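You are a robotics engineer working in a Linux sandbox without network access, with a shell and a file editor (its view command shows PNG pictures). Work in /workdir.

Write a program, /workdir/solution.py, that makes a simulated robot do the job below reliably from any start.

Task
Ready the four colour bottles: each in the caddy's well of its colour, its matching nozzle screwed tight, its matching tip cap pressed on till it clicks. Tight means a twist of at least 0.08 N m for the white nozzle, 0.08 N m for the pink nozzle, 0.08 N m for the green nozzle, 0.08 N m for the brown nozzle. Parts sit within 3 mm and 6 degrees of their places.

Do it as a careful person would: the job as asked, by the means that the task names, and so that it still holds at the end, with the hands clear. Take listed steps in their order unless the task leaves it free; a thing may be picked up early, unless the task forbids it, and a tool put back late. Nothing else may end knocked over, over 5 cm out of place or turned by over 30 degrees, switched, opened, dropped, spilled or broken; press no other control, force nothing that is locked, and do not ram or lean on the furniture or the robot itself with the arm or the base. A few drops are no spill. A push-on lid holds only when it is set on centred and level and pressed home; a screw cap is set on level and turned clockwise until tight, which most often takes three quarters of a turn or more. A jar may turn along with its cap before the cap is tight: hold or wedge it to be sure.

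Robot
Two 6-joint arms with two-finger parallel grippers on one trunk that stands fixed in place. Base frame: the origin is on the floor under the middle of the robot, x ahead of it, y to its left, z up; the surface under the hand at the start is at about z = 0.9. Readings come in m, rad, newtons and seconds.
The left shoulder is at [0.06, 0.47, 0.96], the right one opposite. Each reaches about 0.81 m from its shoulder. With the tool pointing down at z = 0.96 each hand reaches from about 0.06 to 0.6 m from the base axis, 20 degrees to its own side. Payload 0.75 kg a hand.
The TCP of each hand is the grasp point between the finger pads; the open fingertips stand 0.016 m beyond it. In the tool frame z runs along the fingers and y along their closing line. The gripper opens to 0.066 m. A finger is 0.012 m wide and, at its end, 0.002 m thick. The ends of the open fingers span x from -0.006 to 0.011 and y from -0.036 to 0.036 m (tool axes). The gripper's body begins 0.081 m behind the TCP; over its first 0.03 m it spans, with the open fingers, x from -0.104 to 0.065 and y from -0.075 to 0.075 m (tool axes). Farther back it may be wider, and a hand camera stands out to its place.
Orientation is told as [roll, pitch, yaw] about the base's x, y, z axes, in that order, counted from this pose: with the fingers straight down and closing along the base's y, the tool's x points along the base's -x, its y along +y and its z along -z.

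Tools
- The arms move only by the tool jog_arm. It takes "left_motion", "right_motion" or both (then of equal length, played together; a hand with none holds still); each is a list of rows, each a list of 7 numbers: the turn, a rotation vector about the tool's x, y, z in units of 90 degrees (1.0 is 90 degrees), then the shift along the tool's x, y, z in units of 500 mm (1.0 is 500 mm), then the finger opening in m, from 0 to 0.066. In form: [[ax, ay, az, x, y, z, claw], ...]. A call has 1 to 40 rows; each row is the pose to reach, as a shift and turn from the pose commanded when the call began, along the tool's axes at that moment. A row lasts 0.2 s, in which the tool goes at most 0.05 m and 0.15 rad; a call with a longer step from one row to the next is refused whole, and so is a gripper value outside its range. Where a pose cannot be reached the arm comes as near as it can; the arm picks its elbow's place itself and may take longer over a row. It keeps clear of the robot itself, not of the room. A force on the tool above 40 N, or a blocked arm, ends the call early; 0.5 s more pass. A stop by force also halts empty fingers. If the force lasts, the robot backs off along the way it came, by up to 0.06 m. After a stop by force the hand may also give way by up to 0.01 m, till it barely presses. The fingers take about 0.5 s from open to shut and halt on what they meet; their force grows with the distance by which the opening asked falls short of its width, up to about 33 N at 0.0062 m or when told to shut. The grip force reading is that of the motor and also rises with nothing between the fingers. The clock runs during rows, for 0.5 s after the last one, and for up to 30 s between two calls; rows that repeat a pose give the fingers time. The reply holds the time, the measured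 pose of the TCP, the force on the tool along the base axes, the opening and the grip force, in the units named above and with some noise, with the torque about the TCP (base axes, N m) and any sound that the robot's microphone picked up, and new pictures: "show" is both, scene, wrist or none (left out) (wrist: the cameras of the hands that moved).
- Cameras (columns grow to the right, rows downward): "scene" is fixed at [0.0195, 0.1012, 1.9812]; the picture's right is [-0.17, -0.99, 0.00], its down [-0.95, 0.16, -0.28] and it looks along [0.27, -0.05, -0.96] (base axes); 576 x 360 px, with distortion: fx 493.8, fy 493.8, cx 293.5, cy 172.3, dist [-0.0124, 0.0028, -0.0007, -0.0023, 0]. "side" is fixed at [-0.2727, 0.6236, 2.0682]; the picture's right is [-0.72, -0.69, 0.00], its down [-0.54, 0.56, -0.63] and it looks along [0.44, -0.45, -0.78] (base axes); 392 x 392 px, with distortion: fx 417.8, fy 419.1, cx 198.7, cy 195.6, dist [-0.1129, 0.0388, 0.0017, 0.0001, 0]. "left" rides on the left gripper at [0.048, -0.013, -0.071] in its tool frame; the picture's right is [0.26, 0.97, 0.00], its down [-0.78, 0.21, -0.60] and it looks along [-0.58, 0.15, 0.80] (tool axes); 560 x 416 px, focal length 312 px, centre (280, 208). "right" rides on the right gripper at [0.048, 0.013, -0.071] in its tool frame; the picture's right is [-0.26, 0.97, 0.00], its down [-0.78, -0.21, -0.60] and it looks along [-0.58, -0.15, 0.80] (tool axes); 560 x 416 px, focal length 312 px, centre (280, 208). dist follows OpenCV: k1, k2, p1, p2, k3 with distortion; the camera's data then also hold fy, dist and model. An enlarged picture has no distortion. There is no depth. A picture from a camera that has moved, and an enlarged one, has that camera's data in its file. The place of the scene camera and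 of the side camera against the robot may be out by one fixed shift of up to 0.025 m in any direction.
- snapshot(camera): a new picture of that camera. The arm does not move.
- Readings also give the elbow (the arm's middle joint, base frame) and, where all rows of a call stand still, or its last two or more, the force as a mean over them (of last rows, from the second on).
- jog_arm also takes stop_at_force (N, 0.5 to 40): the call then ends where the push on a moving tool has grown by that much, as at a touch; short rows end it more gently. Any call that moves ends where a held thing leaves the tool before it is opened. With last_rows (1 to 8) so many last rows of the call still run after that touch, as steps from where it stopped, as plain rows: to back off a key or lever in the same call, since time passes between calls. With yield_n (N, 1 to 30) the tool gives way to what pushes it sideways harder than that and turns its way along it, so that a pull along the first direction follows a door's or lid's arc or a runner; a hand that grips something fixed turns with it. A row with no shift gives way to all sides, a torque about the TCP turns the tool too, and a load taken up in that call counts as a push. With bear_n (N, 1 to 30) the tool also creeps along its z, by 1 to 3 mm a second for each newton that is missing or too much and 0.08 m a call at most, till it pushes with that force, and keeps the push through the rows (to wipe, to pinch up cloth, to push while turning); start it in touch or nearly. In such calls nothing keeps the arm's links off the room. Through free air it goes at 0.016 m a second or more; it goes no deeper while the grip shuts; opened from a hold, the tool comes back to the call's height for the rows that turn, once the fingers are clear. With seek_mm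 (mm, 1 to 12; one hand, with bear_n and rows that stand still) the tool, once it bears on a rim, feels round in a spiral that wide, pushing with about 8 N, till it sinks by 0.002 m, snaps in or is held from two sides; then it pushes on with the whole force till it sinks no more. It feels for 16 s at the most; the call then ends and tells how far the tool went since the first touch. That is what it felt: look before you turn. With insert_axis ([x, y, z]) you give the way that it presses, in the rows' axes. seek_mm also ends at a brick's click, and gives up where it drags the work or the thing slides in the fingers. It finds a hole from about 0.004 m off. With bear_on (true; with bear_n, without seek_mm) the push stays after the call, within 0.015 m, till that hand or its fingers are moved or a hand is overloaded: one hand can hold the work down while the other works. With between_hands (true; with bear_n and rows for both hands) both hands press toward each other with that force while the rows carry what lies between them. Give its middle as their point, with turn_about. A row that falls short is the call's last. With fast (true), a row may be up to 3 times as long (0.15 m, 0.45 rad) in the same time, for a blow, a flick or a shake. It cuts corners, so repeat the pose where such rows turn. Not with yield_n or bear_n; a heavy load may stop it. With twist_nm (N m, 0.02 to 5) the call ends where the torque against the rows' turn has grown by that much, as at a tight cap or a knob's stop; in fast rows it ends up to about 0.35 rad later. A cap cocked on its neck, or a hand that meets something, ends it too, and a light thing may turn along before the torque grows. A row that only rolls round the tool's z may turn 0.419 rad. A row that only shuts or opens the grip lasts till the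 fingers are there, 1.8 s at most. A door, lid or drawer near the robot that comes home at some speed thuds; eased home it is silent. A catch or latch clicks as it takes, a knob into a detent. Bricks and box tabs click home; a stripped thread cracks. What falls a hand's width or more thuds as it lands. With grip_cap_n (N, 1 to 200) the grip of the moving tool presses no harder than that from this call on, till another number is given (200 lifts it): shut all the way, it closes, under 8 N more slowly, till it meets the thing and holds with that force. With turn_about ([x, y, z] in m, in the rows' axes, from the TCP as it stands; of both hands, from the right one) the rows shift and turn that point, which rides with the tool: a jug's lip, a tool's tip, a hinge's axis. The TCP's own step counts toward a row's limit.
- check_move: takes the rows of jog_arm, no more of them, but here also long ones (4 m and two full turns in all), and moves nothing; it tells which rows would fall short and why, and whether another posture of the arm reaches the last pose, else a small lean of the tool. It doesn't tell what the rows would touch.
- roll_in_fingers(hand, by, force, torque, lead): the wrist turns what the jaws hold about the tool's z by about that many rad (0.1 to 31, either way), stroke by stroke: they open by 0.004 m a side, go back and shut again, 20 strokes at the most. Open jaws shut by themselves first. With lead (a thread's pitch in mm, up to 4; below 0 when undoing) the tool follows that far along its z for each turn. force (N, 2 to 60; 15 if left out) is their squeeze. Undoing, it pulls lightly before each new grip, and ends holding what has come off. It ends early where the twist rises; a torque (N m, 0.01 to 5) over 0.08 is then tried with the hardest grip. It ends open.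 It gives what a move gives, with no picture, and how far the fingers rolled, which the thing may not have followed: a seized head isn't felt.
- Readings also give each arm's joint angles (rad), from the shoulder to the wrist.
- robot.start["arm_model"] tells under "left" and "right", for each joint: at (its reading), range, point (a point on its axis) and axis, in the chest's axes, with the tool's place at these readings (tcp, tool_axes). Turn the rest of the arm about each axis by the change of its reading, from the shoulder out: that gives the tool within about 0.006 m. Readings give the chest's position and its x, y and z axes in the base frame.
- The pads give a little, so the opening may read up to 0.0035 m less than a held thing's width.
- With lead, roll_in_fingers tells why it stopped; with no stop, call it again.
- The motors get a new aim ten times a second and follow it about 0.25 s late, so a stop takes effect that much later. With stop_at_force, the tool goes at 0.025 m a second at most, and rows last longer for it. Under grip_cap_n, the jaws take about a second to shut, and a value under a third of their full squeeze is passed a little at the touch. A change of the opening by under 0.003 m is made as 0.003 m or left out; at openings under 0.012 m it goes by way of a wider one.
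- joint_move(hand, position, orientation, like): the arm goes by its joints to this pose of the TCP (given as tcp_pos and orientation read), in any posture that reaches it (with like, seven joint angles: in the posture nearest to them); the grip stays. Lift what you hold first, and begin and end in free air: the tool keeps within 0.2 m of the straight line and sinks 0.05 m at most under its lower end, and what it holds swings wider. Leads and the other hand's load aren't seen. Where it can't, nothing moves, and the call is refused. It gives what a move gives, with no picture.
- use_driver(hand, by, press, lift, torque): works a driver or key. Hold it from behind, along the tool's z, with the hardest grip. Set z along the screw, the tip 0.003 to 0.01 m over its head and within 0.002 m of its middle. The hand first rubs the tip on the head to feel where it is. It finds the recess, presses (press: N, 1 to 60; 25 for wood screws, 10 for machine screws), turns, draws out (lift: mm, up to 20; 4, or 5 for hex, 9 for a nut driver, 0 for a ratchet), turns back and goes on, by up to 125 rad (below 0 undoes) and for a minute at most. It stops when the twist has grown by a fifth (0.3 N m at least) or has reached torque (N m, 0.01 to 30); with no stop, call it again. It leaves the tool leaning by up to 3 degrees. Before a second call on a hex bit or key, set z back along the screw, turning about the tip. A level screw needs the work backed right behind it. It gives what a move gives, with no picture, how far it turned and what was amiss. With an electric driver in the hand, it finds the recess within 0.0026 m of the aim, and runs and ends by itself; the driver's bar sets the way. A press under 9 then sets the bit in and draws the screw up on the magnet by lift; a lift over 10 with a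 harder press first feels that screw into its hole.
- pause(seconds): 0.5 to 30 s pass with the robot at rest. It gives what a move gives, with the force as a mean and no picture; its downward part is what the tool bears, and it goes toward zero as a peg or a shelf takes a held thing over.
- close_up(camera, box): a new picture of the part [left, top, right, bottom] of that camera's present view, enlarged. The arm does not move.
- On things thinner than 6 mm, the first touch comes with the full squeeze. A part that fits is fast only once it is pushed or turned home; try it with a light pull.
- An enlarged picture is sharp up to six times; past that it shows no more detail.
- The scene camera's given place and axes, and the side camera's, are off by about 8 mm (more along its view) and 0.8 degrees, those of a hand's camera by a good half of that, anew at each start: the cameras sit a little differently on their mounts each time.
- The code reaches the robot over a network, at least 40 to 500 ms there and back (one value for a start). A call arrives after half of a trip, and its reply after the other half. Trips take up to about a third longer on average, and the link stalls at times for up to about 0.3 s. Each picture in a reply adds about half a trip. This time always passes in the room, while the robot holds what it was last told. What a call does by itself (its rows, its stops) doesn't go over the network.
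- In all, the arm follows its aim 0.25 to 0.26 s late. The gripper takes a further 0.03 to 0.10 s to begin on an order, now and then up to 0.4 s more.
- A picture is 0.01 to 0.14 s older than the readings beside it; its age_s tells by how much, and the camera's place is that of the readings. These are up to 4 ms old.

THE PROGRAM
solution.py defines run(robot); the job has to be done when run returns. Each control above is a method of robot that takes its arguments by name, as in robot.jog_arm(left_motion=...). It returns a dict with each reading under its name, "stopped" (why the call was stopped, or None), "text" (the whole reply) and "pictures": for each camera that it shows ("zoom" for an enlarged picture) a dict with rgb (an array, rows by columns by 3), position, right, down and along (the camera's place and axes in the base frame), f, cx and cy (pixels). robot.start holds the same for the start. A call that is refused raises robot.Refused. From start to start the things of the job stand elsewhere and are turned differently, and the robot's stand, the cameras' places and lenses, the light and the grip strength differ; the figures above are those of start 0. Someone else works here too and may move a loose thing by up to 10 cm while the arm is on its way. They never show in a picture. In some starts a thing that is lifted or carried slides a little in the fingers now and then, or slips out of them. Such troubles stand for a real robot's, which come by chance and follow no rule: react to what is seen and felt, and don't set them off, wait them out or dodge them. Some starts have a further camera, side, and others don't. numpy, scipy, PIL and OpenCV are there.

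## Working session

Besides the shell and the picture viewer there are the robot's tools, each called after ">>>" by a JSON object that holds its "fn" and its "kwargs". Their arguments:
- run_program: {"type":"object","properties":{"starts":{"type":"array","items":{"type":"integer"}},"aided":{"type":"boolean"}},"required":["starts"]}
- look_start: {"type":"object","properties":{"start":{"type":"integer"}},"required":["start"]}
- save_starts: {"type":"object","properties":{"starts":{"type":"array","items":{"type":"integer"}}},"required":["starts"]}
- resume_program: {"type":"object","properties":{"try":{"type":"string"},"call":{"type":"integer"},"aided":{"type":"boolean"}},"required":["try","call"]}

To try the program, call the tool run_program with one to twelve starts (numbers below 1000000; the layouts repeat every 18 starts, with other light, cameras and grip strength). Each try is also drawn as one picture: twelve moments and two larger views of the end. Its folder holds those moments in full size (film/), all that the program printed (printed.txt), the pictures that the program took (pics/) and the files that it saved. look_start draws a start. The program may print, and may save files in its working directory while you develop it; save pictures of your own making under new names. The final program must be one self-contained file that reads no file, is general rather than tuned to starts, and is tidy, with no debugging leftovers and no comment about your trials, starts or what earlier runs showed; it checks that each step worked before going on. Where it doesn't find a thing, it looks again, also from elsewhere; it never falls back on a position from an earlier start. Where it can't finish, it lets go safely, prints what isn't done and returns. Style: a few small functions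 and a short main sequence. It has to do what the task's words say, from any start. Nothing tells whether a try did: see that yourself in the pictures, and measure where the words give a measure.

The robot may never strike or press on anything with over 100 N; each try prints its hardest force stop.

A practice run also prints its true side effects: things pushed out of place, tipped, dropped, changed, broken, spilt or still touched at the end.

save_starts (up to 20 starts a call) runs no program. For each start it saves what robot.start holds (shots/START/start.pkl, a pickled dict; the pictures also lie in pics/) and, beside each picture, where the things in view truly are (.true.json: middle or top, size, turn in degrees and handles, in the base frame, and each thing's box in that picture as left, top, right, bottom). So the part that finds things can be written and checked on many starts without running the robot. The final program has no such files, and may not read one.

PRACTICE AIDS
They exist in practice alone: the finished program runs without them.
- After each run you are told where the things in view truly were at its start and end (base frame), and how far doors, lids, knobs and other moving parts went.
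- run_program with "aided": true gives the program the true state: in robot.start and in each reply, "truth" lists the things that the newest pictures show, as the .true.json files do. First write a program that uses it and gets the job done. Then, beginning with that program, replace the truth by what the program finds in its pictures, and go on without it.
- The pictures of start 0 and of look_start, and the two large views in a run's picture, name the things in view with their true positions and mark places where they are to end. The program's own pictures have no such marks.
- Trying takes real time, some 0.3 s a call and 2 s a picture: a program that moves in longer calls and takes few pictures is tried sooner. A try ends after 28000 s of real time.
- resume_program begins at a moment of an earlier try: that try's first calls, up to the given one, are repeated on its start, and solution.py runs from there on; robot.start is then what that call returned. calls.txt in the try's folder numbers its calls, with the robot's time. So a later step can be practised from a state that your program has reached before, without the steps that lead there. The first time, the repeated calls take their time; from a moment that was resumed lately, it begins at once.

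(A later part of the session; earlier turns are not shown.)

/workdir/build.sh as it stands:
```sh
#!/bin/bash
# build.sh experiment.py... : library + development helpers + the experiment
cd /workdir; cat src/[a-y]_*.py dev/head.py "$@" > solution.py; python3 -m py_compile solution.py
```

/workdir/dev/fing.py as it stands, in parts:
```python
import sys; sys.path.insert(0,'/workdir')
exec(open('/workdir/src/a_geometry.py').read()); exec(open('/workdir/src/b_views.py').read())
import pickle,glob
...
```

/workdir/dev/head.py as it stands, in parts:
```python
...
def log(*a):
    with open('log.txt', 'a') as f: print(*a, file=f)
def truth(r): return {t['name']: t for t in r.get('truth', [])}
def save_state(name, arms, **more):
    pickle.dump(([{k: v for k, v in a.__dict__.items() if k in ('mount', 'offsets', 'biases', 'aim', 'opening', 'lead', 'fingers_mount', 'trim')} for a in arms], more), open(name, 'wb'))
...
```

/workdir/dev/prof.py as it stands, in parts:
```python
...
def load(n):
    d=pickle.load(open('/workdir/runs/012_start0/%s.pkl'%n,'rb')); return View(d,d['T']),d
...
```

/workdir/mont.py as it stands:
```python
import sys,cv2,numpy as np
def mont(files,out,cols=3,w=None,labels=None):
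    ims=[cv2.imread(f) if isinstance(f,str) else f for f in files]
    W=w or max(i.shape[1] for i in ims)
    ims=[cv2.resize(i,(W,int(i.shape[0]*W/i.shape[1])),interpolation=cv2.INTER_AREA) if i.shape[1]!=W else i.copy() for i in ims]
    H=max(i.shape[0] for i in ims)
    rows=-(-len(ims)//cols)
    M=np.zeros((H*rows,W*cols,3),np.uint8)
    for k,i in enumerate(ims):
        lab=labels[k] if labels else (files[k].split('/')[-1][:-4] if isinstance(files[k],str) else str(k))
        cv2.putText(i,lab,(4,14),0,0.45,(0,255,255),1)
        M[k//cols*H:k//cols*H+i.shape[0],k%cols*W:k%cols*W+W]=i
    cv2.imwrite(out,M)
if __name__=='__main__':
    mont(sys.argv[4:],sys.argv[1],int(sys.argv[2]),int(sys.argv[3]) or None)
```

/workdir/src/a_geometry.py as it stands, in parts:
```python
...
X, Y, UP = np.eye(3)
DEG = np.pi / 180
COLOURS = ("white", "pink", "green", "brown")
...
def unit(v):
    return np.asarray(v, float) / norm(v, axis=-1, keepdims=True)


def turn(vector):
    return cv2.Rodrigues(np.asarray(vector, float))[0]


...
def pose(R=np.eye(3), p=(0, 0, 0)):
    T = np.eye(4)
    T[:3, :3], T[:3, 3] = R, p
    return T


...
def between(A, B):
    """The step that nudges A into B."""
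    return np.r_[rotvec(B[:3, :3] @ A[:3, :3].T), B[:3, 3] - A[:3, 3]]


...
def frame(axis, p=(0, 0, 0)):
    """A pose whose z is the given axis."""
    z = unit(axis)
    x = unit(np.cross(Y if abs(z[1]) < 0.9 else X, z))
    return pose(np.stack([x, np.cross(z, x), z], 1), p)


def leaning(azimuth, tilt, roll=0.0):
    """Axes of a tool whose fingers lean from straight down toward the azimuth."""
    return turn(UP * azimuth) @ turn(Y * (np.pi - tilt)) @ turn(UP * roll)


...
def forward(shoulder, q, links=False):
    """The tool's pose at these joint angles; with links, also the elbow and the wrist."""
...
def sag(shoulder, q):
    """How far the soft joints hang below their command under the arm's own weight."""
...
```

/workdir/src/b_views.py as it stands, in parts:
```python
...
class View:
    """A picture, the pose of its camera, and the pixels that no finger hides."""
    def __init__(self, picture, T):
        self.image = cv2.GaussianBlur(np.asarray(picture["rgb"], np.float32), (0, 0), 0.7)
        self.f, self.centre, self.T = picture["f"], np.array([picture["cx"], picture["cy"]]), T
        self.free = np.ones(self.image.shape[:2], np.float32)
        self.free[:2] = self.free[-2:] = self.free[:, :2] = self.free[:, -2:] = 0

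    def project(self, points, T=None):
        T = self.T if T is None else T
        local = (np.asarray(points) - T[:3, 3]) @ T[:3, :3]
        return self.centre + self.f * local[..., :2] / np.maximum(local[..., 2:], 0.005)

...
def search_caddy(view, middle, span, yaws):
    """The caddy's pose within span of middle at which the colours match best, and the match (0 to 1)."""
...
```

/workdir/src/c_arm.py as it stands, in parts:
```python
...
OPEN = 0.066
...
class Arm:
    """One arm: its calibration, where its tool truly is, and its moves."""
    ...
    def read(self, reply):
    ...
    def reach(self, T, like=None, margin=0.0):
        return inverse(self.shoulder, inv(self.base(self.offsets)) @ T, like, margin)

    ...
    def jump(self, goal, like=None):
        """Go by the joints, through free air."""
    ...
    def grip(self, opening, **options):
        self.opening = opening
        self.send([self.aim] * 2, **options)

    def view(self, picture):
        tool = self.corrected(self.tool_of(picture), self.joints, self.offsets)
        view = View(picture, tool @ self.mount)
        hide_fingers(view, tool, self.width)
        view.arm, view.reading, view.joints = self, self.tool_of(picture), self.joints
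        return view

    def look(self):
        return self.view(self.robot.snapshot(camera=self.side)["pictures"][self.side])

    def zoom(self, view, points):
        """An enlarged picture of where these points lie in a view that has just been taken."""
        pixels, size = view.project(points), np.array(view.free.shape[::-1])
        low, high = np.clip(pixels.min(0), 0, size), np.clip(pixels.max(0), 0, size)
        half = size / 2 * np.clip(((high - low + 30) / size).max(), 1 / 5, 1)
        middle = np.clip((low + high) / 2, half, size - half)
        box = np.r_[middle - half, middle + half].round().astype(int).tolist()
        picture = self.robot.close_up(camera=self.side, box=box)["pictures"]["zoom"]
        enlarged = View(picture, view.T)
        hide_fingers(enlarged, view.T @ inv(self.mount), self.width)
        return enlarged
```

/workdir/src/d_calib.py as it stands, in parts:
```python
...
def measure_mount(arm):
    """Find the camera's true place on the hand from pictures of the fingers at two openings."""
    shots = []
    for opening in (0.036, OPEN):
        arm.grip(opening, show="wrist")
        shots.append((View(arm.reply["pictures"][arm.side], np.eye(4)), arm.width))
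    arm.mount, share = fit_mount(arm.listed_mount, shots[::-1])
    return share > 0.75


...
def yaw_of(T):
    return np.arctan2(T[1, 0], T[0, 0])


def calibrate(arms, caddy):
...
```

```bash
cd /workdir && cat src/a_geometry.py > /tmp/g.py; grep -n "D.append\|D = " runs/023_start0/solution.py | head; python3 - <<'E'
import pickle,numpy as np,sys
sys.path.insert(0,'/tmp'); from g import *
np.set_printoptions(precision=3,suppress=True,linewidth=200)
D=pickle.load(open('runs/023_start0/D.pkl','rb'))
sh=np.array([.06,-.47,.96])
def jac(q):
    T=forward(sh,q); return np.array([between(T,forward(sh,q+1e-5*e))/1e-5 for e in np.eye(6)])
for c,q,F,M in D:
    tau=jac(q)@np.r_[M,F]
    d=q-c-sag(sh,q)
    print(F,'tau',tau,'d',d*1e3)
E
```

```text
92:UPPER_ARM, FOREARM, HAND = np.array([0.0596, 0, 0.3]), 0.3, 0.1997
232:FINGER_END = np.array([0.0029, 0, 0.0163])
400:GRIPPED = (0.01, 0.1, 0.01, 0.002, 0.0003, 0.002)
746:D = []
747:def rec(A): D.append((inverse(A.shoulder, A.aim, A.joints), inverse(A.shoulder, A.reading, A.joints), A.force, np.array(A.reply[A.side + '_ft_torque'])))
[-1.5 -0.2 16.4] tau [ 0.541 -7.851 -4.721  0.229  0.214 -0.069] d [  6.35  -45.777 -10.996   2.772  -8.837  -7.383]
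[-2.  0. 17.] tau [ 0.834 -8.098 -4.805  0.39   0.316 -0.114] d [  6.471 -45.386 -10.723   5.237  -6.691 -12.871]
[-0.6 -0.4 16.4] tau [ 0.205 -7.736 -4.71   0.127  0.215 -0.113] d [  7.41  -46.174  -9.15    3.088 -10.789  -6.852]
[-0.5  2.  15.9] tau [ 0.996 -7.406 -4.911  0.444 -0.179 -0.164] d [  8.191 -44.166 -12.305   3.09  -10.85   -7.855]
[ 1.6  2.3 18. ] tau [ 0.292 -8.253 -5.784  0.264 -0.469 -0.109] d [  8.188 -41.192 -17.609   3.192  -8.342  -8.594]
[-0.3  0.6 15.4] tau [ 0.452 -7.432 -4.779  0.214 -0.176 -0.152] d [  7.858 -40.967 -18.314   3.347  -8.917  -7.708]
[ 0.9  2.  16.5] tau [ 0.468 -7.759 -5.372  0.319 -0.488 -0.136] d [  8.251 -41.428 -19.745   1.565  -9.302 -10.075]
[ 0.9  1.1 16. ] tau [ 0.166 -7.636 -5.17   0.08  -0.419 -0.133] d [  7.809 -40.941 -21.759   2.295  -8.933  -9.105]
[ 0.7  2.2 17. ] tau [ 0.609 -8.108 -5.628  0.261 -0.594 -0.145] d [  6.026 -39.96  -22.895   2.395  -9.443 -12.439]
[4.3 3.5 2.2] tau [-0.405 -0.385 -1.151 -0.172 -1.042  0.002] d [-3.141 -5.036  6.861 -0.512 -7.635  0.257]
[4.7 4.  2.5] tau [-0.357 -0.506 -1.347 -0.134 -1.17  -0.028] d [-0.526  5.381 -2.052 -0.416 -0.98  -0.83 ]
[4.5 4.4 5.1] tau [-0.234 -1.752 -2.101 -0.081 -1.179  0.053] d [  1.811   5.616 -14.327   1.615   6.266   0.549]
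[3.3 4.6 7.3] tau [ 0.264 -2.899 -2.694  0.18  -1.053  0.05 ] d [ 2.7   -7.38  -5.28  -0.789 -3.449 -0.153]
[3.1 3.1 9.4] tau [-0.104 -4.006 -3.13  -0.01  -0.761  0.003] d [  2.598 -13.717  -8.852  -0.299  -0.618   1.136]
[ 2.2  2.8 11.4] tau [ 0.112 -5.052 -3.605  0.1   -0.584  0.014] d [  2.03  -15.223 -19.991   1.126   5.188   0.541]
[ 2.7  2.5 13.3] tau [-0.176 -5.947 -4.214  0.015 -0.628  0.024] d [  2.029 -26.821 -13.647   0.935  -3.827  -0.392]
[-1.2  0.  18.6] tau [ 0.412 -9.097 -5.323  0.223  0.148  0.02 ] d [  2.344 -46.415 -13.787  -1.033  -6.729  -1.115]
[ 1.6  1.6 20.5] tau [-0.073 -9.547 -6.176  0.06  -0.357  0.025] d [  2.085 -49.279 -19.07   -0.069  -3.502   0.413]
[ 1.   0.9 24.4] tau [ -0.056 -11.568  -7.26    0.056  -0.23   -0.007] d [  2.356 -50.34  -30.117  -0.83    2.295   0.228]
[ 1.1  1.3 26.1] tau [  0.029 -12.377  -7.872   0.178  -0.35    0.005] d [  2.268 -52.927 -33.753  -1.178   0.223  -0.403]
[ 1.2  2.1 26.4] tau [  0.236 -12.527  -8.144   0.234  -0.542   0.022] d [  1.91  -53.384 -32.864  -0.875  -2.186  -0.265]
[ 0.7  2.3 27.4] tau [  0.443 -12.986  -8.374   0.35   -0.442   0.065] d [  1.507 -51.87  -38.02   -0.892   1.422  -0.799]
[ 1.1  1.7 26.6] tau [  0.139 -12.636  -8.191   0.277  -0.457   0.026] d [  0.785 -58.074 -33.934   1.858   0.102  -0.953]
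```

```bash
cd /workdir && python3 - <<'E'
import re
s=open('src/c_arm.py').read()
old=s[s.index("    def zoom(self, view, points):"):]
new='''    def zoom(self, points):
        """An enlarged picture of where these points lie."""
        lens = self.robot.start["pictures"][self.side]
        pixels, size = View(lens, self.tool @ self.mount).project(points), np.array(np.shape(lens["rgb"])[1::-1])
        low, high = np.clip(pixels.min(0), 0, size), np.clip(pixels.max(0), 0, size)
        half = size / 2 * np.clip(((high - low + 30) / size).max(), 1 / 5, 1)
        middle = np.clip((low + high) / 2, half, size - half)
        box = np.r_[middle - half, middle + half].round().astype(int).tolist()
        return self.view(self.robot.close_up(camera=self.side, box=box)["pictures"]["zoom"])

    def vantages(self, eye, target):
        """Tool poses and postures that put the camera at eye, with the target clear of the fingers."""
        ray = frame(self.mount[:3, :3] @ [0, -0.25, 1], self.mount[:3, 3])
        poses = [frame(np.subtract(target, eye), eye) @ pose(turn(UP * spin)) @ inv(ray)
                 for spin in np.arange(0, 360, 15) * DEG]
        ways = [(T, self.reach(T, self.joints, 0.15)) for T in poses]
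        ways = [(T, q) for T, q in ways if q is not None and q[2] > 0.5 and q[4] > 0.3]
        return sorted(ways, key=lambda way: norm(way[1][3:] - self.joints[3:]) + abs(way[1][3]))
'''
open('src/c_arm.py','w').write(s.replace(old,new))
E
cat > dev/e11.py <<'E'
def pack(v): return dict(rgb=v.rgb, f=v.f, cx=v.centre[0], cy=v.centre[1], T=v.T, free=v.free.astype(np.uint8))
def park(a): a.jump(pose(leaning(0, 0), [0.27, -0.47 * a.sign, 1.17]))
def run(robot):
    arms = [Arm(robot, 'right'), Arm(robot, 'left')]
    for a in arms[::-1]:
        park(a)
        log('mount', measure_mount(a), between(a.listed_mount, a.mount) * 1e3)
    R, L = arms
    T, q = R.vantages([.3, -.08, 1.3], [.38, 0, .9])[0]
    R.jump(T, q); v = R.look()
    caddy, m = search_caddy(v, (.4, 0), .22, np.arange(0, 360, 6) * DEG)
    log('search', m, caddy[:3, 3], yaw_of(caddy) / DEG)
    caddy = calibrate(arms, caddy)
    log('caddy', caddy[:3, 3], yaw_of(caddy) / DEG, truth(robot.start).get('colour caddy'))
    for a in arms: log(a.offsets[:6] / DEG, a.offsets[6:] * 1e3, between(a.fingers_mount, a.mount) * 1e3)
    V = []; TR = truth(robot.start)
    for a, eyes in ((R, [(.3, .05), (.3, .3), (.52, .25), (.54, .45), (.48, .62), (.28, .55)]), (L, [(.3, .0), (.42, .1), (.5, .3), (.28, .33)])):
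        for x, y in eyes:
            eye = np.array([x, -y * a.sign, 1.28])
            ways = a.vantages(eye, eye * [1, 1, 0] + [.03, 0, .9])
            if not ways: log('no way', eye); continue
            a.jump(*ways[0]); v = a.look(); V.append(pack(v)); log(eye, ways[0][1].round(1), a.reply['t'])
        park(a)
    save_state('state.pkl', arms, caddy=caddy, V=V)
E
python3 - <<'E'
s=open('/workdir/src/b_views.py').read()
s=s.replace('''        self.image = cv2.GaussianBlur(np.asarray(picture["rgb"], np.float32), (0, 0), 0.7)
''','''        self.rgb = picture["rgb"]
        self.image = cv2.GaussianBlur(np.asarray(picture["rgb"], np.float32), (0, 0), 0.7)
''')
open('/workdir/src/b_views.py','w').write(s)
s=open('/workdir/src/d_calib.py').read()
s=s.replace("    return share > 0.75\n","    return share\n")
open('/workdir/src/d_calib.py','w').write(s)
E
./build.sh dev/e11.py
```

```text
(no output)
```

>>> {"fn": "run_program", "kwargs": {"starts": [8,12], "aided": true}}

```text
start 8: the program ran to its end; ended at 84 s after 58 calls; force stops 0; side effects: none; picture: runs/024_start8/film.png
truly, at the start (base frame, m): colour caddy middle [0.434, -0.048, 0.921], turned -101.0 degrees; white squeeze bottle middle [0.448, 0.207, 0.967], turned 46.0 degrees; pink squeeze bottle middle [0.36, 0.19, 0.967], turned -92.0 degrees; green squeeze bottle middle [0.36, 0.28, 0.967], turned -84.0 degrees; brown squeeze bottle middle [0.45, 0.28, 0.967], turned -76.0 degrees; white nozzle middle [0.445, -0.36, 0.93], turned -90.0 degrees; pink nozzle middle [0.292, -0.353, 0.911], turned -180.0 degrees; green nozzle middle [0.509, -0.444, 0.915], turned -114.0 degrees; brown nozzle middle [0.437, -0.31, 0.93], turned -90.0 degrees; white tip cap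 middle [0.399, -0.368, 0.914], turned -153.0 degrees; pink tip cap middle [0.297, -0.428, 0.906], turned -138.0 degrees; green tip cap middle [0.514, -0.55, 0.906], turned 72.0 degrees; brown tip cap middle [0.359, -0.378, 0.914], turned -136.0 degrees; nozzle board middle [0.405, -0.335, 0.907], turned -90.0 degrees; digital scale tare button middle [0.594, 0.43, 0.919], slid to -0.0 (shut 0.0, open 0.002); bottle board middle [0.405, 0.235, 0.904], turned -90.0 degrees
truly, at the end (base frame, m): colour caddy middle [0.434, -0.048, 0.921], turned -101.0 degrees; white squeeze bottle middle [0.448, 0.207, 0.967], turned 46.0 degrees; pink squeeze bottle middle [0.36, 0.19, 0.967], turned -92.0 degrees; green squeeze bottle middle [0.36, 0.28, 0.967], turned -84.0 degrees; brown squeeze bottle middle [0.45, 0.28, 0.967], turned -76.0 degrees; white nozzle middle [0.445, -0.36, 0.93], turned -90.0 degrees; pink nozzle middle [0.292, -0.353, 0.911], turned -180.0 degrees; green nozzle middle [0.509, -0.444, 0.915], turned -114.0 degrees; brown nozzle middle [0.437, -0.31, 0.93], turned -90.0 degrees; white tip cap middle [0.399, -0.368, 0.914], turned -153.0 degrees; pink tip cap middle [0.297, -0.428, 0.906], turned -138.0 degrees; green tip cap middle [0.514, -0.55, 0.906], turned 72.0 degrees; brown tip cap middle [0.359, -0.378, 0.914], turned -136.0 degrees; nozzle board middle [0.405, -0.335, 0.907], turned -90.0 degrees; nozzle cap middle [0.604, -0.582, 1.061], turned -70.0 degrees; bottle board middle [0.405, 0.235, 0.904], turned -90.0 degrees
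truly, parts that move: digital scale tare button slides from 0 (shut) to 2 (open) mm: -0 at the start, -0 to -0 on the way, -0 at the end

start 12: the program ran to its end; ended at 77 s after 58 calls; force stops 0; side effects: none; picture: runs/024_start12/film.png
truly, at the start (base frame, m): colour caddy middle [0.493, 0.004, 0.921], turned -97.0 degrees; white squeeze bottle middle [0.5, 0.24, 0.967], turned -100.0 degrees; pink squeeze bottle middle [0.41, 0.24, 0.967], turned -92.0 degrees; green squeeze bottle middle [0.41, 0.33, 0.967], turned -84.0 degrees; brown squeeze bottle middle [0.481, 0.313, 0.967], turned -158.0 degrees; white nozzle middle [0.495, -0.31, 0.93], turned -90.0 degrees; pink nozzle middle [0.496, -0.211, 0.923], turned -140.0 degrees; green nozzle middle [0.522, -0.501, 0.915], turned 23.0 degrees; brown nozzle middle [0.487, -0.26, 0.93], turned -90.0 degrees; white tip cap middle [0.415, -0.26, 0.917], turned -90.0 degrees; pink tip cap middle [0.385, 0.156, 0.906], turned 150.0 degrees; green tip cap middle [0.577, -0.41, 0.906], turned -105.0 degrees; brown tip cap middle [0.439, -0.311, 0.914], turned 62.0 degrees; nozzle board middle [0.455, -0.285, 0.907], turned -90.0 degrees; bottle board middle [0.455, 0.285, 0.904], turned -90.0 degrees; colour bottle leaflet middle [0.686, -0.013, 1.033], turned -91.0 degrees
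truly, at the end (base frame, m): colour caddy middle [0.493, 0.004, 0.921], turned -97.0 degrees; white squeeze bottle middle [0.5, 0.24, 0.967], turned -100.0 degrees; pink squeeze bottle middle [0.41, 0.24, 0.967], turned -92.0 degrees; green squeeze bottle middle [0.41, 0.33, 0.967], turned -84.0 degrees; brown squeeze bottle middle [0.481, 0.313, 0.967], turned -158.0 degrees; white nozzle middle [0.495, -0.31, 0.93], turned -90.0 degrees; pink nozzle middle [0.496, -0.211, 0.923], turned -140.0 degrees; green nozzle middle [0.522, -0.501, 0.915], turned 23.0 degrees; brown nozzle middle [0.487, -0.26, 0.93], turned -90.0 degrees; white tip cap middle [0.415, -0.26, 0.917], turned -90.0 degrees; pink tip cap middle [0.385, 0.156, 0.906], turned 150.0 degrees; green tip cap middle [0.577, -0.41, 0.906], turned -105.0 degrees; brown tip cap middle [0.439, -0.311, 0.914], turned 62.0 degrees; bottle board middle [0.455, 0.285, 0.904], turned -90.0 degrees; nozzle board middle [0.455, -0.285, 0.907], turned -90.0 degrees; nozzle cap middle [0.654, -0.532, 1.061], turned -70.0 degrees
```

```bash
cd /workdir; cat runs/024_start8/log.txt | cut -c1-220; grep -v calib runs/024_start12/log.txt | cut -c1-220; python3 - <<'E'
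import pickle,cv2,sys
from mont import mont
V=pickle.load(open('runs/024_start8/state.pkl','rb'))[1]['V']
mont([v['rgb'][...,::-1].copy() for v in V],'v/m.png',4,480)
E
```

```text
mount 0.9583333333333334 [ 2.9891 -1.0912 -3.9811 -1.1455 -1.3194 -3.7578]
mount 0.9861111111111112 [-2.0786 -4.6891  2.3968 -5.4137 -5.5291  2.6646]
search 0.9728792502493597 [ 0.426 -0.052  0.942] -102.00000000000003
calib right [ 0.34 -0.12  1.1 ] [ 0.9  0.2  1.2 -0.   1.6  0.3] 0.97 307 [0.2]
calib right [ 0.35 -0.25  1.15] [ 0.5 -0.1  1.5  0.2  1.6 -0.7] 0.97 318 [0.2  0.24]
calib right [ 0.31 -0.02  1.13] [ 1.2  0.5  0.7 -0.4  1.7  2. ] 0.98 246 [0.29 0.31 0.32]
calib right [ 0.41 -0.1   1.07] [0.7 0.2 1.4 0.2 1.1 2. ] 0.97 185 [0.31 0.27 0.38 0.37]
calib right [ 0.35 -0.1   1.12] [ 1.1 -0.   1.6 -0.5  1.  -2.9] 0.98 297 [0.33 0.28 0.35 0.35 0.25]
calib right [ 0.42 -0.25  1.17] [ 0.5  0.1  1.1  0.2  1.6 -1.7] 0.97 313 [0.28 0.57 0.22 0.39 0.27 0.59]
calib right [ 0.39 -0.17  1.13] [ 0.8 -0.   1.4 -0.2  1.2 -1.8] 0.97 286 [0.3  0.56 0.22 0.4  0.25 0.61 0.25]
calib left [0.35 0.04 1.1 ] [-1.   0.6  0.6  0.   1.8 -0.2] 0.97 252 [0.3  0.55 0.22 0.4  0.25 0.61 0.25 0.25]
calib left [0.38 0.15 1.15] [-0.7  0.2  1.1 -0.2  1.6  0.6] 0.97 317 [0.3  0.55 0.22 0.41 0.25 0.62 0.25 0.25 0.25]
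calib left [ 0.28 -0.01  1.13] [-1.3  0.5  0.6  0.4  1.7 -1.9] 0.98 212 [0.3  0.55 0.22 0.41 0.25 0.62 0.25 0.31 0.26 0.31]
calib left [0.41 0.   1.06] [-0.9  0.5  0.9 -0.2  1.2 -2. ] 0.96 224 [0.3  0.55 0.22 0.4  0.25 0.61 0.25 0.28 0.25 0.26 0.34]
calib left [0.36 0.01 1.12] [-1.1  0.2  1.3 -2.7 -1.  -0.2] 0.97 294 [0.3  0.55 0.22 0.41 0.25 0.62 0.25 0.29 0.24 0.24 0.36 0.29]
calib left [0.43 0.15 1.17] [-0.6  0.3  0.8 -0.1  1.7  1.6] 0.95 312 [0.3  0.55 0.22 0.41 0.25 0.62 0.25 0.3  0.27 0.24 0.27 0.32 0.31]
calib left [0.4  0.07 1.13] [-1.   0.3  1.   0.2  1.4  1.8] 0.97 288 [0.3  0.55 0.22 0.41 0.25 0.62 0.25 0.3  0.27 0.24 0.26 0.31 0.3  0.26]
caddy [ 0.436  -0.0523  0.942 ] -101.12214587229275 {'name': 'colour caddy', 'centre': [0.434, -0.048, 0.921], 'size': [0.288, 0.09, 0.042], 'yaw': -101.0, 'tilt': 0, 'foot_top_z': [0.9, 0.942]}
[-0.3424 -0.1536  0.0784 -0.5278  0.384  -3.3222] [-6.0327 -0.6816 -0.2121 -2.1484 -0.0394] [-0.792   3.3416 -0.0303  0.3788  0.0685  0.0103]
[ 1.1356 -0.1985 -0.1135 -4.791  -1.397   1.4153] [ 0.0641 -2.0221  0.2121  2.1484 -0.7656] [ 0.6996  2.675   0.0865  0.3303 -0.17    0.0709]
[ 0.3  -0.05  1.28] [0.9 0.3 0.7 0.2 1.8 2.3] 61.6
[ 0.3  -0.3   1.28] [ 0.4 -0.4  1.6  0.2  1.6  2.3] 63.8
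[ 0.52 -0.25  1.28] [0.4 0.4 0.6 0.1 1.7 2.5] 66.0
[ 0.54 -0.45  1.28] [-0.   0.2  0.9  0.1  1.6  2.6] 67.7
[ 0.48 -0.62  1.28] [-0.4  0.1  1.1  0.1  1.5  2.8] 69.3
[ 0.28 -0.55  1.28] [-0.5 -0.6  1.7  0.1  1.6  2.7] 71.2
no way [0.3  0.   1.28]
[0.42 0.1  1.28] [-0.8  0.4  0.6 -0.1  1.7 -2.6] 77.1
[0.5  0.3  1.28] [-0.3  0.1  1.  -0.1  1.5 -2.7] 78.8
[0.28 0.33 1.28] [-0.5 -0.6  1.7 -0.1  1.6 -2.6] 80.7
mount 1.0 [-5.0297 -1.9313  8.2479 -4.1836  0.5858  5.2919]
mount 1.0 [-1.1941  8.3211  6.6514  2.1648 -1.2925  2.0466]
search 0.9724021407161311 [0.504 0.002 0.942] -102.00000000000003
caddy [0.4913 0.0075 0.942 ] -97.12725887275359 {'name': 'colour caddy', 'centre': [0.493, 0.004, 0.921], 'size': [0.288, 0.09, 0.042], 'yaw': -97.0, 'tilt': 0, 'foot_top_z': [0.9, 0.942]}
[-0.8688  0.2829 -0.5955  2.2624  1.3096 -1.5727] [-3.2782 -0.1462  0.4056  0.9289  0.3028] [ 0.3314 -1.252  -0.5384 -0.198   0.3801 -0.1315]
[-0.6477  0.1007 -0.1272  3.1361  1.2976 -1.9884] [ 4.5006 -2.3831 -0.4057 -0.9288 -1.0815] [-0.0866  2.0495  0.1549  0.2632 -0.2291  0.071 ]
[ 0.3  -0.05  1.28] [0.9 0.4 0.6 0.3 1.9 2. ] 57.8
[ 0.3  -0.3   1.28] [ 0.3 -0.4  1.5  0.3  1.7  2. ] 59.8
[ 0.52 -0.25  1.28] [0.3 0.4 0.5 0.2 1.8 2.2] 61.7
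[ 0.54 -0.45  1.28] [-0.1  0.2  0.9  0.2  1.6  2.3] 63.1
[ 0.48 -0.62  1.28] [-0.5  0.1  1.1  0.2  1.5  2.4] 64.3
[ 0.28 -0.55  1.28] [-0.5 -0.7  1.7  0.1  1.6  2.7] 66.0
no way [0.3  0.   1.28]
[0.42 0.1  1.28] [-0.7  0.4  0.6 -0.1  1.7 -2.6] 71.5
[0.5  0.3  1.28] [-0.3  0.1  1.  -0.1  1.6 -2.7] 72.8
[0.28 0.33 1.28] [-0.4 -0.5  1.7 -0.1  1.6 -2.5] 74.4
```

View /workdir/v/m.png

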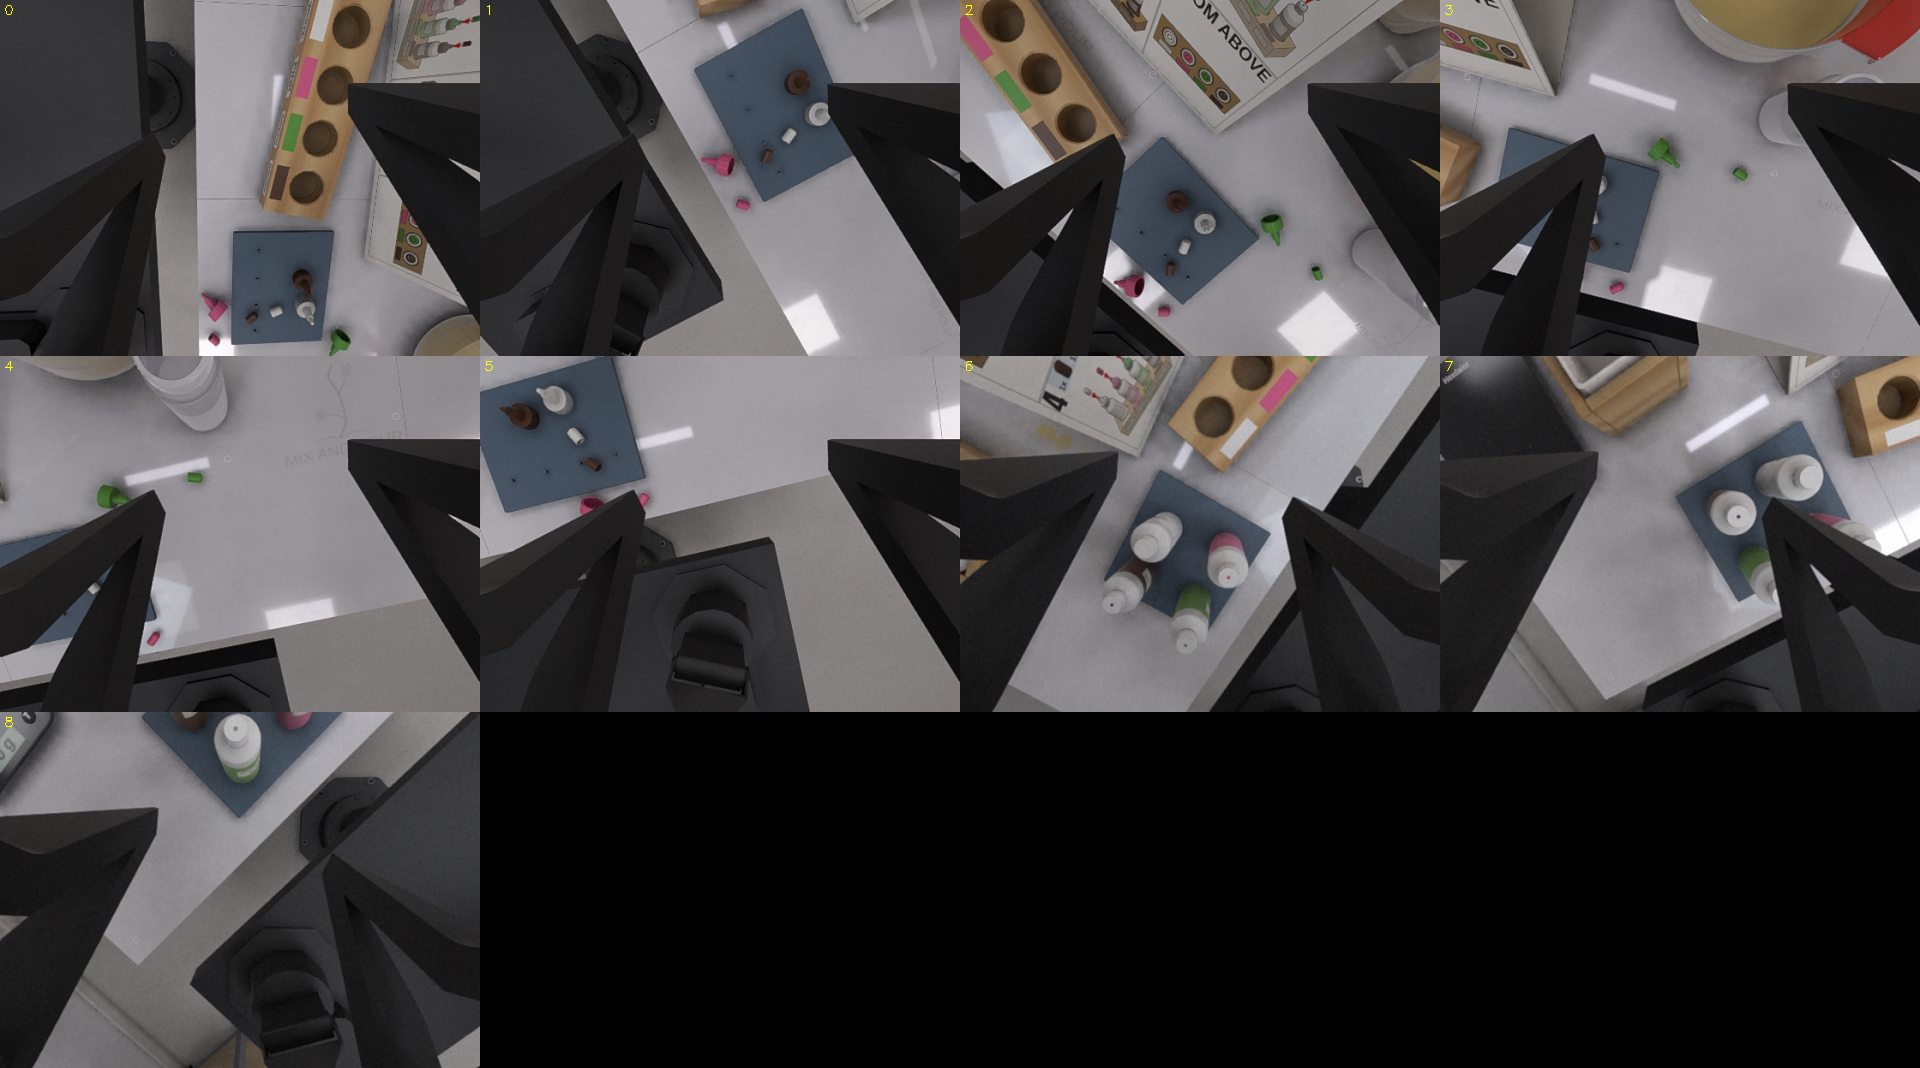

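```bash
cd /workdir && cat > dev/e11.py <<'E'
def pack(v): return dict(rgb=v.rgb, f=v.f, cx=v.centre[0], cy=v.centre[1], T=v.T, free=v.free.astype(np.uint8))
def park(a): a.jump(pose(leaning(0, 0), [0.27, -0.47 * a.sign, 1.17]))
def run(robot):
    arms = [Arm(robot, 'right'), Arm(robot, 'left')]
    for a in arms[::-1]:
        park(a)
        log('mount', measure_mount(a), between(a.listed_mount, a.mount) * 1e3)
    R, L = arms
    T, q = R.vantages([.3, -.1, 1.3], [.38, 0, .9])[0]
    R.jump(T, q); v = R.look(); first = pack(v)
    caddy, m = search_caddy(v, (.4, 0), .22, np.arange(0, 360, 6) * DEG)
    log('search', m, caddy[:3, 3], yaw_of(caddy) / DEG)
    caddy = calibrate(arms, caddy)
    log('caddy', caddy[:3, 3], yaw_of(caddy) / DEG, truth(robot.start).get('colour caddy'))
    for a in arms: log(a.offsets[:6] / DEG, a.offsets[6:] * 1e3, between(a.fingers_mount, a.mount) * 1e3)
    V = []; Z = {}; TR = truth(robot.start)
    for a, eyes in ((R, [(.25, .08, .33, -.02), (.26, .25, .35, .2), (.44, .2, .5, .16), (.53, .32, .56, .3), (.55, .47, .58, .47), (.5, .62, .54, .62), (.3, .6, .36, .58), (.33, .42, .38, .4)]),
                    (L, [(.25, .08, .33, .0), (.42, .16, .48, .14), (.5, .36, .5, .34), (.25, .44, .38, .38), (.22, .25, .38, .25)])):
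        a.grip(0.)
        for x, y, tx, ty in eyes:
            eye = np.array([x, -y * a.sign, 1.31])
            ways = a.vantages(eye, [tx, -ty * a.sign, .9])
            if not ways: log('no way', eye); continue
            a.jump(*ways[0]); v = a.look(); V.append(pack(v)); TR.update(truth(a.reply)); log(eye, ways[0][1].round(1), a.reply['t'])
        for n, t in list(TR.items()):
            c = np.array(t['centre'])
            if n.split()[0] not in COLOURS or (c[1] > 0) != (a is L): continue
            eye = c * [1, 1, 0] + [0, 0, 1.22 if 'bottle' in n else 1.19] + unit((a.shoulder - c) * [1, 1, 0]) * (.13 if 'bottle' in n else .07)
            ways = a.vantages(eye, c)
            if not ways: log('no way', n); continue
            a.jump(*ways[0]); Z[n] = pack(a.zoom(c + np.r_[np.eye(3), -np.eye(3)] * (.07 if 'bottle' in n else .035)))
        park(a); a.grip(OPEN)
    save_state('state.pkl', arms, caddy=caddy, V=V, Z=Z, TR=TR, first=first)
E
./build.sh dev/e11.py
```

```text
(no output)
```

>>> {"fn": "run_program", "kwargs": {"starts": [8,12,13,7], "aided": true}}

```text
start 8: the program ran to its end; ended at 115 s after 92 calls; force stops 0; side effects: none; picture: runs/025_start8/film.png
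truly, at the start (base frame, m): colour caddy middle [0.434, -0.048, 0.921], turned -101.0 degrees; white squeeze bottle middle [0.448, 0.207, 0.967], turned 46.0 degrees; pink squeeze bottle middle [0.36, 0.19, 0.967], turned -92.0 degrees; green squeeze bottle middle [0.36, 0.28, 0.967], turned -84.0 degrees; brown squeeze bottle middle [0.45, 0.28, 0.967], turned -76.0 degrees; white nozzle middle [0.445, -0.36, 0.93], turned -90.0 degrees; pink nozzle middle [0.292, -0.353, 0.911], turned -180.0 degrees; green nozzle middle [0.509, -0.444, 0.915], turned -114.0 degrees; brown nozzle middle [0.437, -0.31, 0.93], turned -90.0 degrees; white tip cap middle [0.399, -0.368, 0.914], turned -153.0 degrees; pink tip cap middle [0.297, -0.428, 0.906], turned -138.0 degrees; green tip cap middle [0.514, -0.55, 0.906], turned 72.0 degrees; brown tip cap middle [0.359, -0.378, 0.914], turned -136.0 degrees; nozzle board middle [0.405, -0.335, 0.907], turned -90.0 degrees; digital scale tare button middle [0.594, 0.43, 0.919], slid to -0.0 (shut 0.0, open 0.002); bottle board middle [0.405, 0.235, 0.904], turned -90.0 degrees
truly, at the end (base frame, m): colour caddy middle [0.434, -0.048, 0.921], turned -101.0 degrees; white squeeze bottle middle [0.448, 0.207, 0.967], turned 46.0 degrees; pink squeeze bottle middle [0.36, 0.19, 0.967], turned -92.0 degrees; green squeeze bottle middle [0.36, 0.28, 0.967], turned -84.0 degrees; brown squeeze bottle middle [0.45, 0.28, 0.967], turned -76.0 degrees; white nozzle middle [0.445, -0.36, 0.93], turned -90.0 degrees; pink nozzle middle [0.292, -0.353, 0.911], turned -180.0 degrees; green nozzle middle [0.509, -0.444, 0.915], turned -114.0 degrees; brown nozzle middle [0.437, -0.31, 0.93], turned -90.0 degrees; white tip cap middle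 [0.399, -0.368, 0.914], turned -153.0 degrees; pink tip cap middle [0.297, -0.428, 0.906], turned -138.0 degrees; green tip cap middle [0.514, -0.55, 0.906], turned 72.0 degrees; brown tip cap middle [0.359, -0.378, 0.914], turned -136.0 degrees; nozzle board middle [0.405, -0.335, 0.907], turned -90.0 degrees; nozzle cap middle [0.604, -0.582, 1.061], turned -70.0 degrees; bottle board middle [0.405, 0.235, 0.904], turned -90.0 degrees
truly, parts that move: digital scale tare button slides from 0 (shut) to 2 (open) mm: -0 at the start, -0 to -0 on the way, -0 at the end

start 12: the program ran to its end; ended at 103 s after 94 calls; force stops 0; side effects: none; picture: runs/025_start12/film.png
truly, at the start (base frame, m): colour caddy middle [0.493, 0.004, 0.921], turned -97.0 degrees; white squeeze bottle middle [0.5, 0.24, 0.967], turned -100.0 degrees; pink squeeze bottle middle [0.41, 0.24, 0.967], turned -92.0 degrees; green squeeze bottle middle [0.41, 0.33, 0.967], turned -84.0 degrees; brown squeeze bottle middle [0.481, 0.313, 0.967], turned -158.0 degrees; white nozzle middle [0.495, -0.31, 0.93], turned -90.0 degrees; pink nozzle middle [0.496, -0.211, 0.923], turned -140.0 degrees; green nozzle middle [0.522, -0.501, 0.915], turned 23.0 degrees; brown nozzle middle [0.487, -0.26, 0.93], turned -90.0 degrees; white tip cap middle [0.415, -0.26, 0.917], turned -90.0 degrees; pink tip cap middle [0.385, 0.156, 0.906], turned 150.0 degrees; green tip cap middle [0.577, -0.41, 0.906], turned -105.0 degrees; brown tip cap middle [0.439, -0.311, 0.914], turned 62.0 degrees; nozzle board middle [0.455, -0.285, 0.907], turned -90.0 degrees; bottle board middle [0.455, 0.285, 0.904], turned -90.0 degrees; colour bottle leaflet middle [0.686, -0.013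, 1.033], turned -91.0 degrees
truly, at the end (base frame, m): colour caddy middle [0.493, 0.004, 0.921], turned -97.0 degrees; white squeeze bottle middle [0.5, 0.24, 0.967], turned -100.0 degrees; pink squeeze bottle middle [0.41, 0.24, 0.967], turned -92.0 degrees; green squeeze bottle middle [0.41, 0.33, 0.967], turned -84.0 degrees; brown squeeze bottle middle [0.481, 0.313, 0.967], turned -158.0 degrees; white nozzle middle [0.495, -0.31, 0.93], turned -90.0 degrees; pink nozzle middle [0.496, -0.211, 0.923], turned -140.0 degrees; green nozzle middle [0.522, -0.501, 0.915], turned 23.0 degrees; brown nozzle middle [0.487, -0.26, 0.93], turned -90.0 degrees; white tip cap middle [0.415, -0.26, 0.917], turned -90.0 degrees; pink tip cap middle [0.385, 0.156, 0.906], turned 150.0 degrees; green tip cap middle [0.577, -0.41, 0.906], turned -105.0 degrees; brown tip cap middle [0.439, -0.311, 0.914], turned 62.0 degrees; bottle board middle [0.455, 0.285, 0.904], turned -90.0 degrees; nozzle board middle [0.455, -0.285, 0.907], turned -90.0 degrees; nozzle cap middle [0.654, -0.532, 1.061], turned -70.0 degrees
truly, parts that move: digital scale tare button slides from 0 (shut) to 2 (open) mm: -0 at the start, -0 to -0 on the way, -0 at the end

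start 13: the program ran to its end; ended at 115 s after 94 calls; force stops 0; side effects: none; picture: runs/025_start13/film.png
truly, at the start (base frame, m): colour caddy middle [0.392, 0.061, 0.921], turned -114.0 degrees; white squeeze bottle middle [0.43, 0.286, 0.967], turned -140.0 degrees; pink squeeze bottle middle [0.355, 0.288, 0.967], turned -94.0 degrees; green squeeze bottle middle [0.359, 0.378, 0.967], turned -86.0 degrees; brown squeeze bottle middle [0.449, 0.374, 0.967], turned -78.0 degrees; white nozzle middle [0.411, -0.256, 0.923], turned 180.0 degrees; pink nozzle middle [0.558, -0.39, 0.915], turned 48.0 degrees; green nozzle middle [0.537, -0.263, 0.915], turned 120.0 degrees; brown nozzle middle [0.437, -0.21, 0.93], turned -90.0 degrees; white tip cap middle [0.374, -0.19, 0.914], turned -173.0 degrees; pink tip cap middle [0.479, -0.226, 0.914], turned -37.0 degrees; green tip cap middle [0.333, -0.279, 0.914], turned 5.0 degrees; brown tip cap middle [0.371, -0.239, 0.914], turned -25.0 degrees; nozzle board middle [0.405, -0.235, 0.907], turned -90.0 degrees; bottle board middle [0.402, 0.331, 0.904], turned -92.0 degrees; colour bottle leaflet middle [0.631, 0.029, 1.033], turned -90.0 degrees
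truly, at the end (base frame, m): colour caddy middle [0.392, 0.061, 0.921], turned -114.0 degrees; white squeeze bottle middle [0.43, 0.286, 0.967], turned -140.0 degrees; pink squeeze bottle middle [0.355, 0.288, 0.967], turned -94.0 degrees; green squeeze bottle middle [0.359, 0.378, 0.967], turned -86.0 degrees; brown squeeze bottle middle [0.449, 0.374, 0.967], turned -78.0 degrees; white nozzle middle [0.411, -0.256, 0.923], turned 180.0 degrees; pink nozzle middle [0.558, -0.39, 0.915], turned 48.0 degrees; green nozzle middle [0.537, -0.263, 0.915], turned 120.0 degrees; brown nozzle middle [0.437, -0.21, 0.93], turned -90.0 degrees; white tip cap middle [0.374, -0.19, 0.914], turned -173.0 degrees; pink tip cap middle [0.479, -0.226, 0.914], turned -37.0 degrees; green tip cap middle [0.333, -0.279, 0.914], turned 5.0 degrees; brown tip cap middle [0.371, -0.239, 0.914], turned -25.0 degrees; bottle board middle [0.402, 0.331, 0.904], turned -92.0 degrees; nozzle cap middle [0.604, -0.482, 1.061], turned -70.0 degrees; nozzle board middle [0.405, -0.235, 0.907], turned -90.0 degrees
truly, parts that move: digital scale tare button slides from 0 (shut) to 2 (open) mm: -0 at the start, -0 to -0 on the way, -0 at the end

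start 7: the program ran to its end; ended at 107 s after 94 calls; force stops 0; side effects: none; picture: runs/025_start7/film.png
truly, at the start (base frame, m): colour caddy middle [0.343, -0.007, 0.921], turned 63.0 degrees; white squeeze bottle middle [0.4, 0.24, 0.967], turned -100.0 degrees; pink squeeze bottle middle [0.31, 0.24, 0.967], turned -92.0 degrees; green squeeze bottle middle [0.31, 0.33, 0.967], turned -84.0 degrees; brown squeeze bottle middle [0.4, 0.33, 0.967], turned -76.0 degrees; white nozzle middle [0.395, -0.31, 0.93], turned -90.0 degrees; pink nozzle middle [0.297, -0.446, 0.915], turned 92.0 degrees; green nozzle middle [0.395, -0.21, 0.93], turned -90.0 degrees; brown nozzle middle [0.387, -0.26, 0.93], turned -90.0 degrees; white tip cap middle [0.315, -0.26, 0.917], turned -90.0 degrees; pink tip cap middle [0.402, -0.35, 0.914], turned -96.0 degrees; green tip cap middle [0.551, -0.256, 0.906], turned -27.0 degrees; brown tip cap middle [0.346, -0.276, 0.914], turned 59.0 degrees; nozzle board middle [0.355, -0.285, 0.907], turned -90.0 degrees; bottle board middle [0.355, 0.285, 0.904], turned -90.0 degrees; digital scale tare button middle [0.544, 0.48, 0.919], slid to -0.0 (shut 0.0, open 0.002)
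truly, at the end (base frame, m): colour caddy middle [0.343, -0.007, 0.921], turned 63.0 degrees; white squeeze bottle middle [0.4, 0.24, 0.967], turned -100.0 degrees; pink squeeze bottle middle [0.31, 0.24, 0.967], turned -92.0 degrees; green squeeze bottle middle [0.31, 0.33, 0.967], turned -84.0 degrees; brown squeeze bottle middle [0.4, 0.33, 0.967], turned -76.0 degrees; white nozzle middle [0.395, -0.31, 0.93], turned -90.0 degrees; pink nozzle middle [0.297, -0.446, 0.915], turned 92.0 degrees; green nozzle middle [0.395, -0.21, 0.93], turned -90.0 degrees; brown nozzle middle [0.387, -0.26, 0.93], turned -90.0 degrees; white tip cap middle [0.315, -0.26, 0.917], turned -90.0 degrees; pink tip cap middle [0.402, -0.35, 0.914], turned -96.0 degrees; green tip cap middle [0.551, -0.256, 0.906], turned -27.0 degrees; brown tip cap middle [0.346, -0.276, 0.914], turned 59.0 degrees; nozzle cap middle [0.554, -0.532, 1.061], turned -70.0 degrees; bottle board middle [0.355, 0.285, 0.904], turned -90.0 degrees; nozzle board middle [0.355, -0.285, 0.907], turned -90.0 degrees
truly, parts that move: digital scale tare button slides from 0 (shut) to 2 (open) mm: -0 at the start, -0 to -0 on the way, -0 at the end
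```

```bash
cd /workdir; for s in 8 12 13 7; do grep -h "mount\|search\|no way" runs/025_start$s/log.txt | cut -c1-80 | tr '\n' ';'; grep calib runs/025_start$s/log.txt | tail -1 | sed 's/.*\[/[/'; done; cat > off.py <<'E'
import glob,pickle,sys,json
src=''.join(open(f).read() for f in sorted(glob.glob('/workdir/src/[a-y]_*.py')))
exec(compile(src,'lib','exec'))
np.set_printoptions(precision=4, suppress=True, linewidth=220)
from mont import mont
def log(*a): pass
def unpack(p):
    v=View(p,p['T']); v.free=p['free'].astype(np.float32); return v
def load(run):
    A,m=pickle.load(open(f'/workdir/runs/{run}/state.pkl','rb'))
    m['V']=[unpack(p) for p in m['V']]; m['Z']={k:unpack(p) for k,p in m['Z'].items()}; m['arms']=A
    return m
def bgr(im): return np.clip(im,0,255).astype(np.uint8)[...,::-1].copy()
E
python3 - <<'E'
from off import *
m=load('025_start8')
mont([bgr(v.rgb) for v in m['V']]+[bgr(v.rgb) for v in m['Z'].values()],'v/m.png',6,320)
E
```

```text
mount 0.9583333333333334 [ 3.0634 -1.4007 -3.955  -1.13   -1.3124 -3.7217];mount 0.9791666666666666 [-1.929  -4.3549  2.397  -5.4364 -5.5182  2.6527];search 0.9726248233956509 [ 0.426 -0.052  0.942] -102.00000000000003;no way [ 0.53 -0.32  1.31];[0.21 0.3  0.22 0.28 0.27 0.29 0.31 0.3  0.25 0.25 0.28 0.32 0.29 0.25]
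mount 0.9930555555555556 [-5.0669 -2.1957  8.3305 -4.1633  0.5879  5.3011];mount 1.0 [-1.2388  8.4117  6.608   2.156  -1.2983  2.0503];search 0.9732012359975064 [0.504 0.002 0.942] -102.00000000000003;[0.59 0.79 0.4  0.34 0.42 0.47 0.64 0.68 0.93 0.46 0.76 0.4  0.5  1.02]
mount 0.8888888888888888 [-4.4142 -0.9886 -0.2423 -1.5413 -3.6348  2.1958];mount 0.9930555555555556 [ 0.5284 -3.5058 -4.1999  8.509   3.006  -6.6104];search 0.9585045454719221 [0.366 0.05  0.942] -114.0;[0.25 0.3  0.3  0.45 0.42 0.28 0.45 0.34 0.29 0.23 0.31 0.25 0.33 0.45]
mount 0.9652777777777778 [ 3.1462 -8.0703  0.5641 -2.4003  4.0648  5.7899];mount 1.0 [ 3.8357  4.6945  7.2326 -2.3208 -2.1348  8.0115];search 0.9366991072684688 [ 0.336 -0.034  0.942] 59.99999999999999;[0.3  0.35 0.31 0.33 0.33 0.34 0.41 0.4  0.28 0.31 0.39 0.3  0.28 0.37]
```

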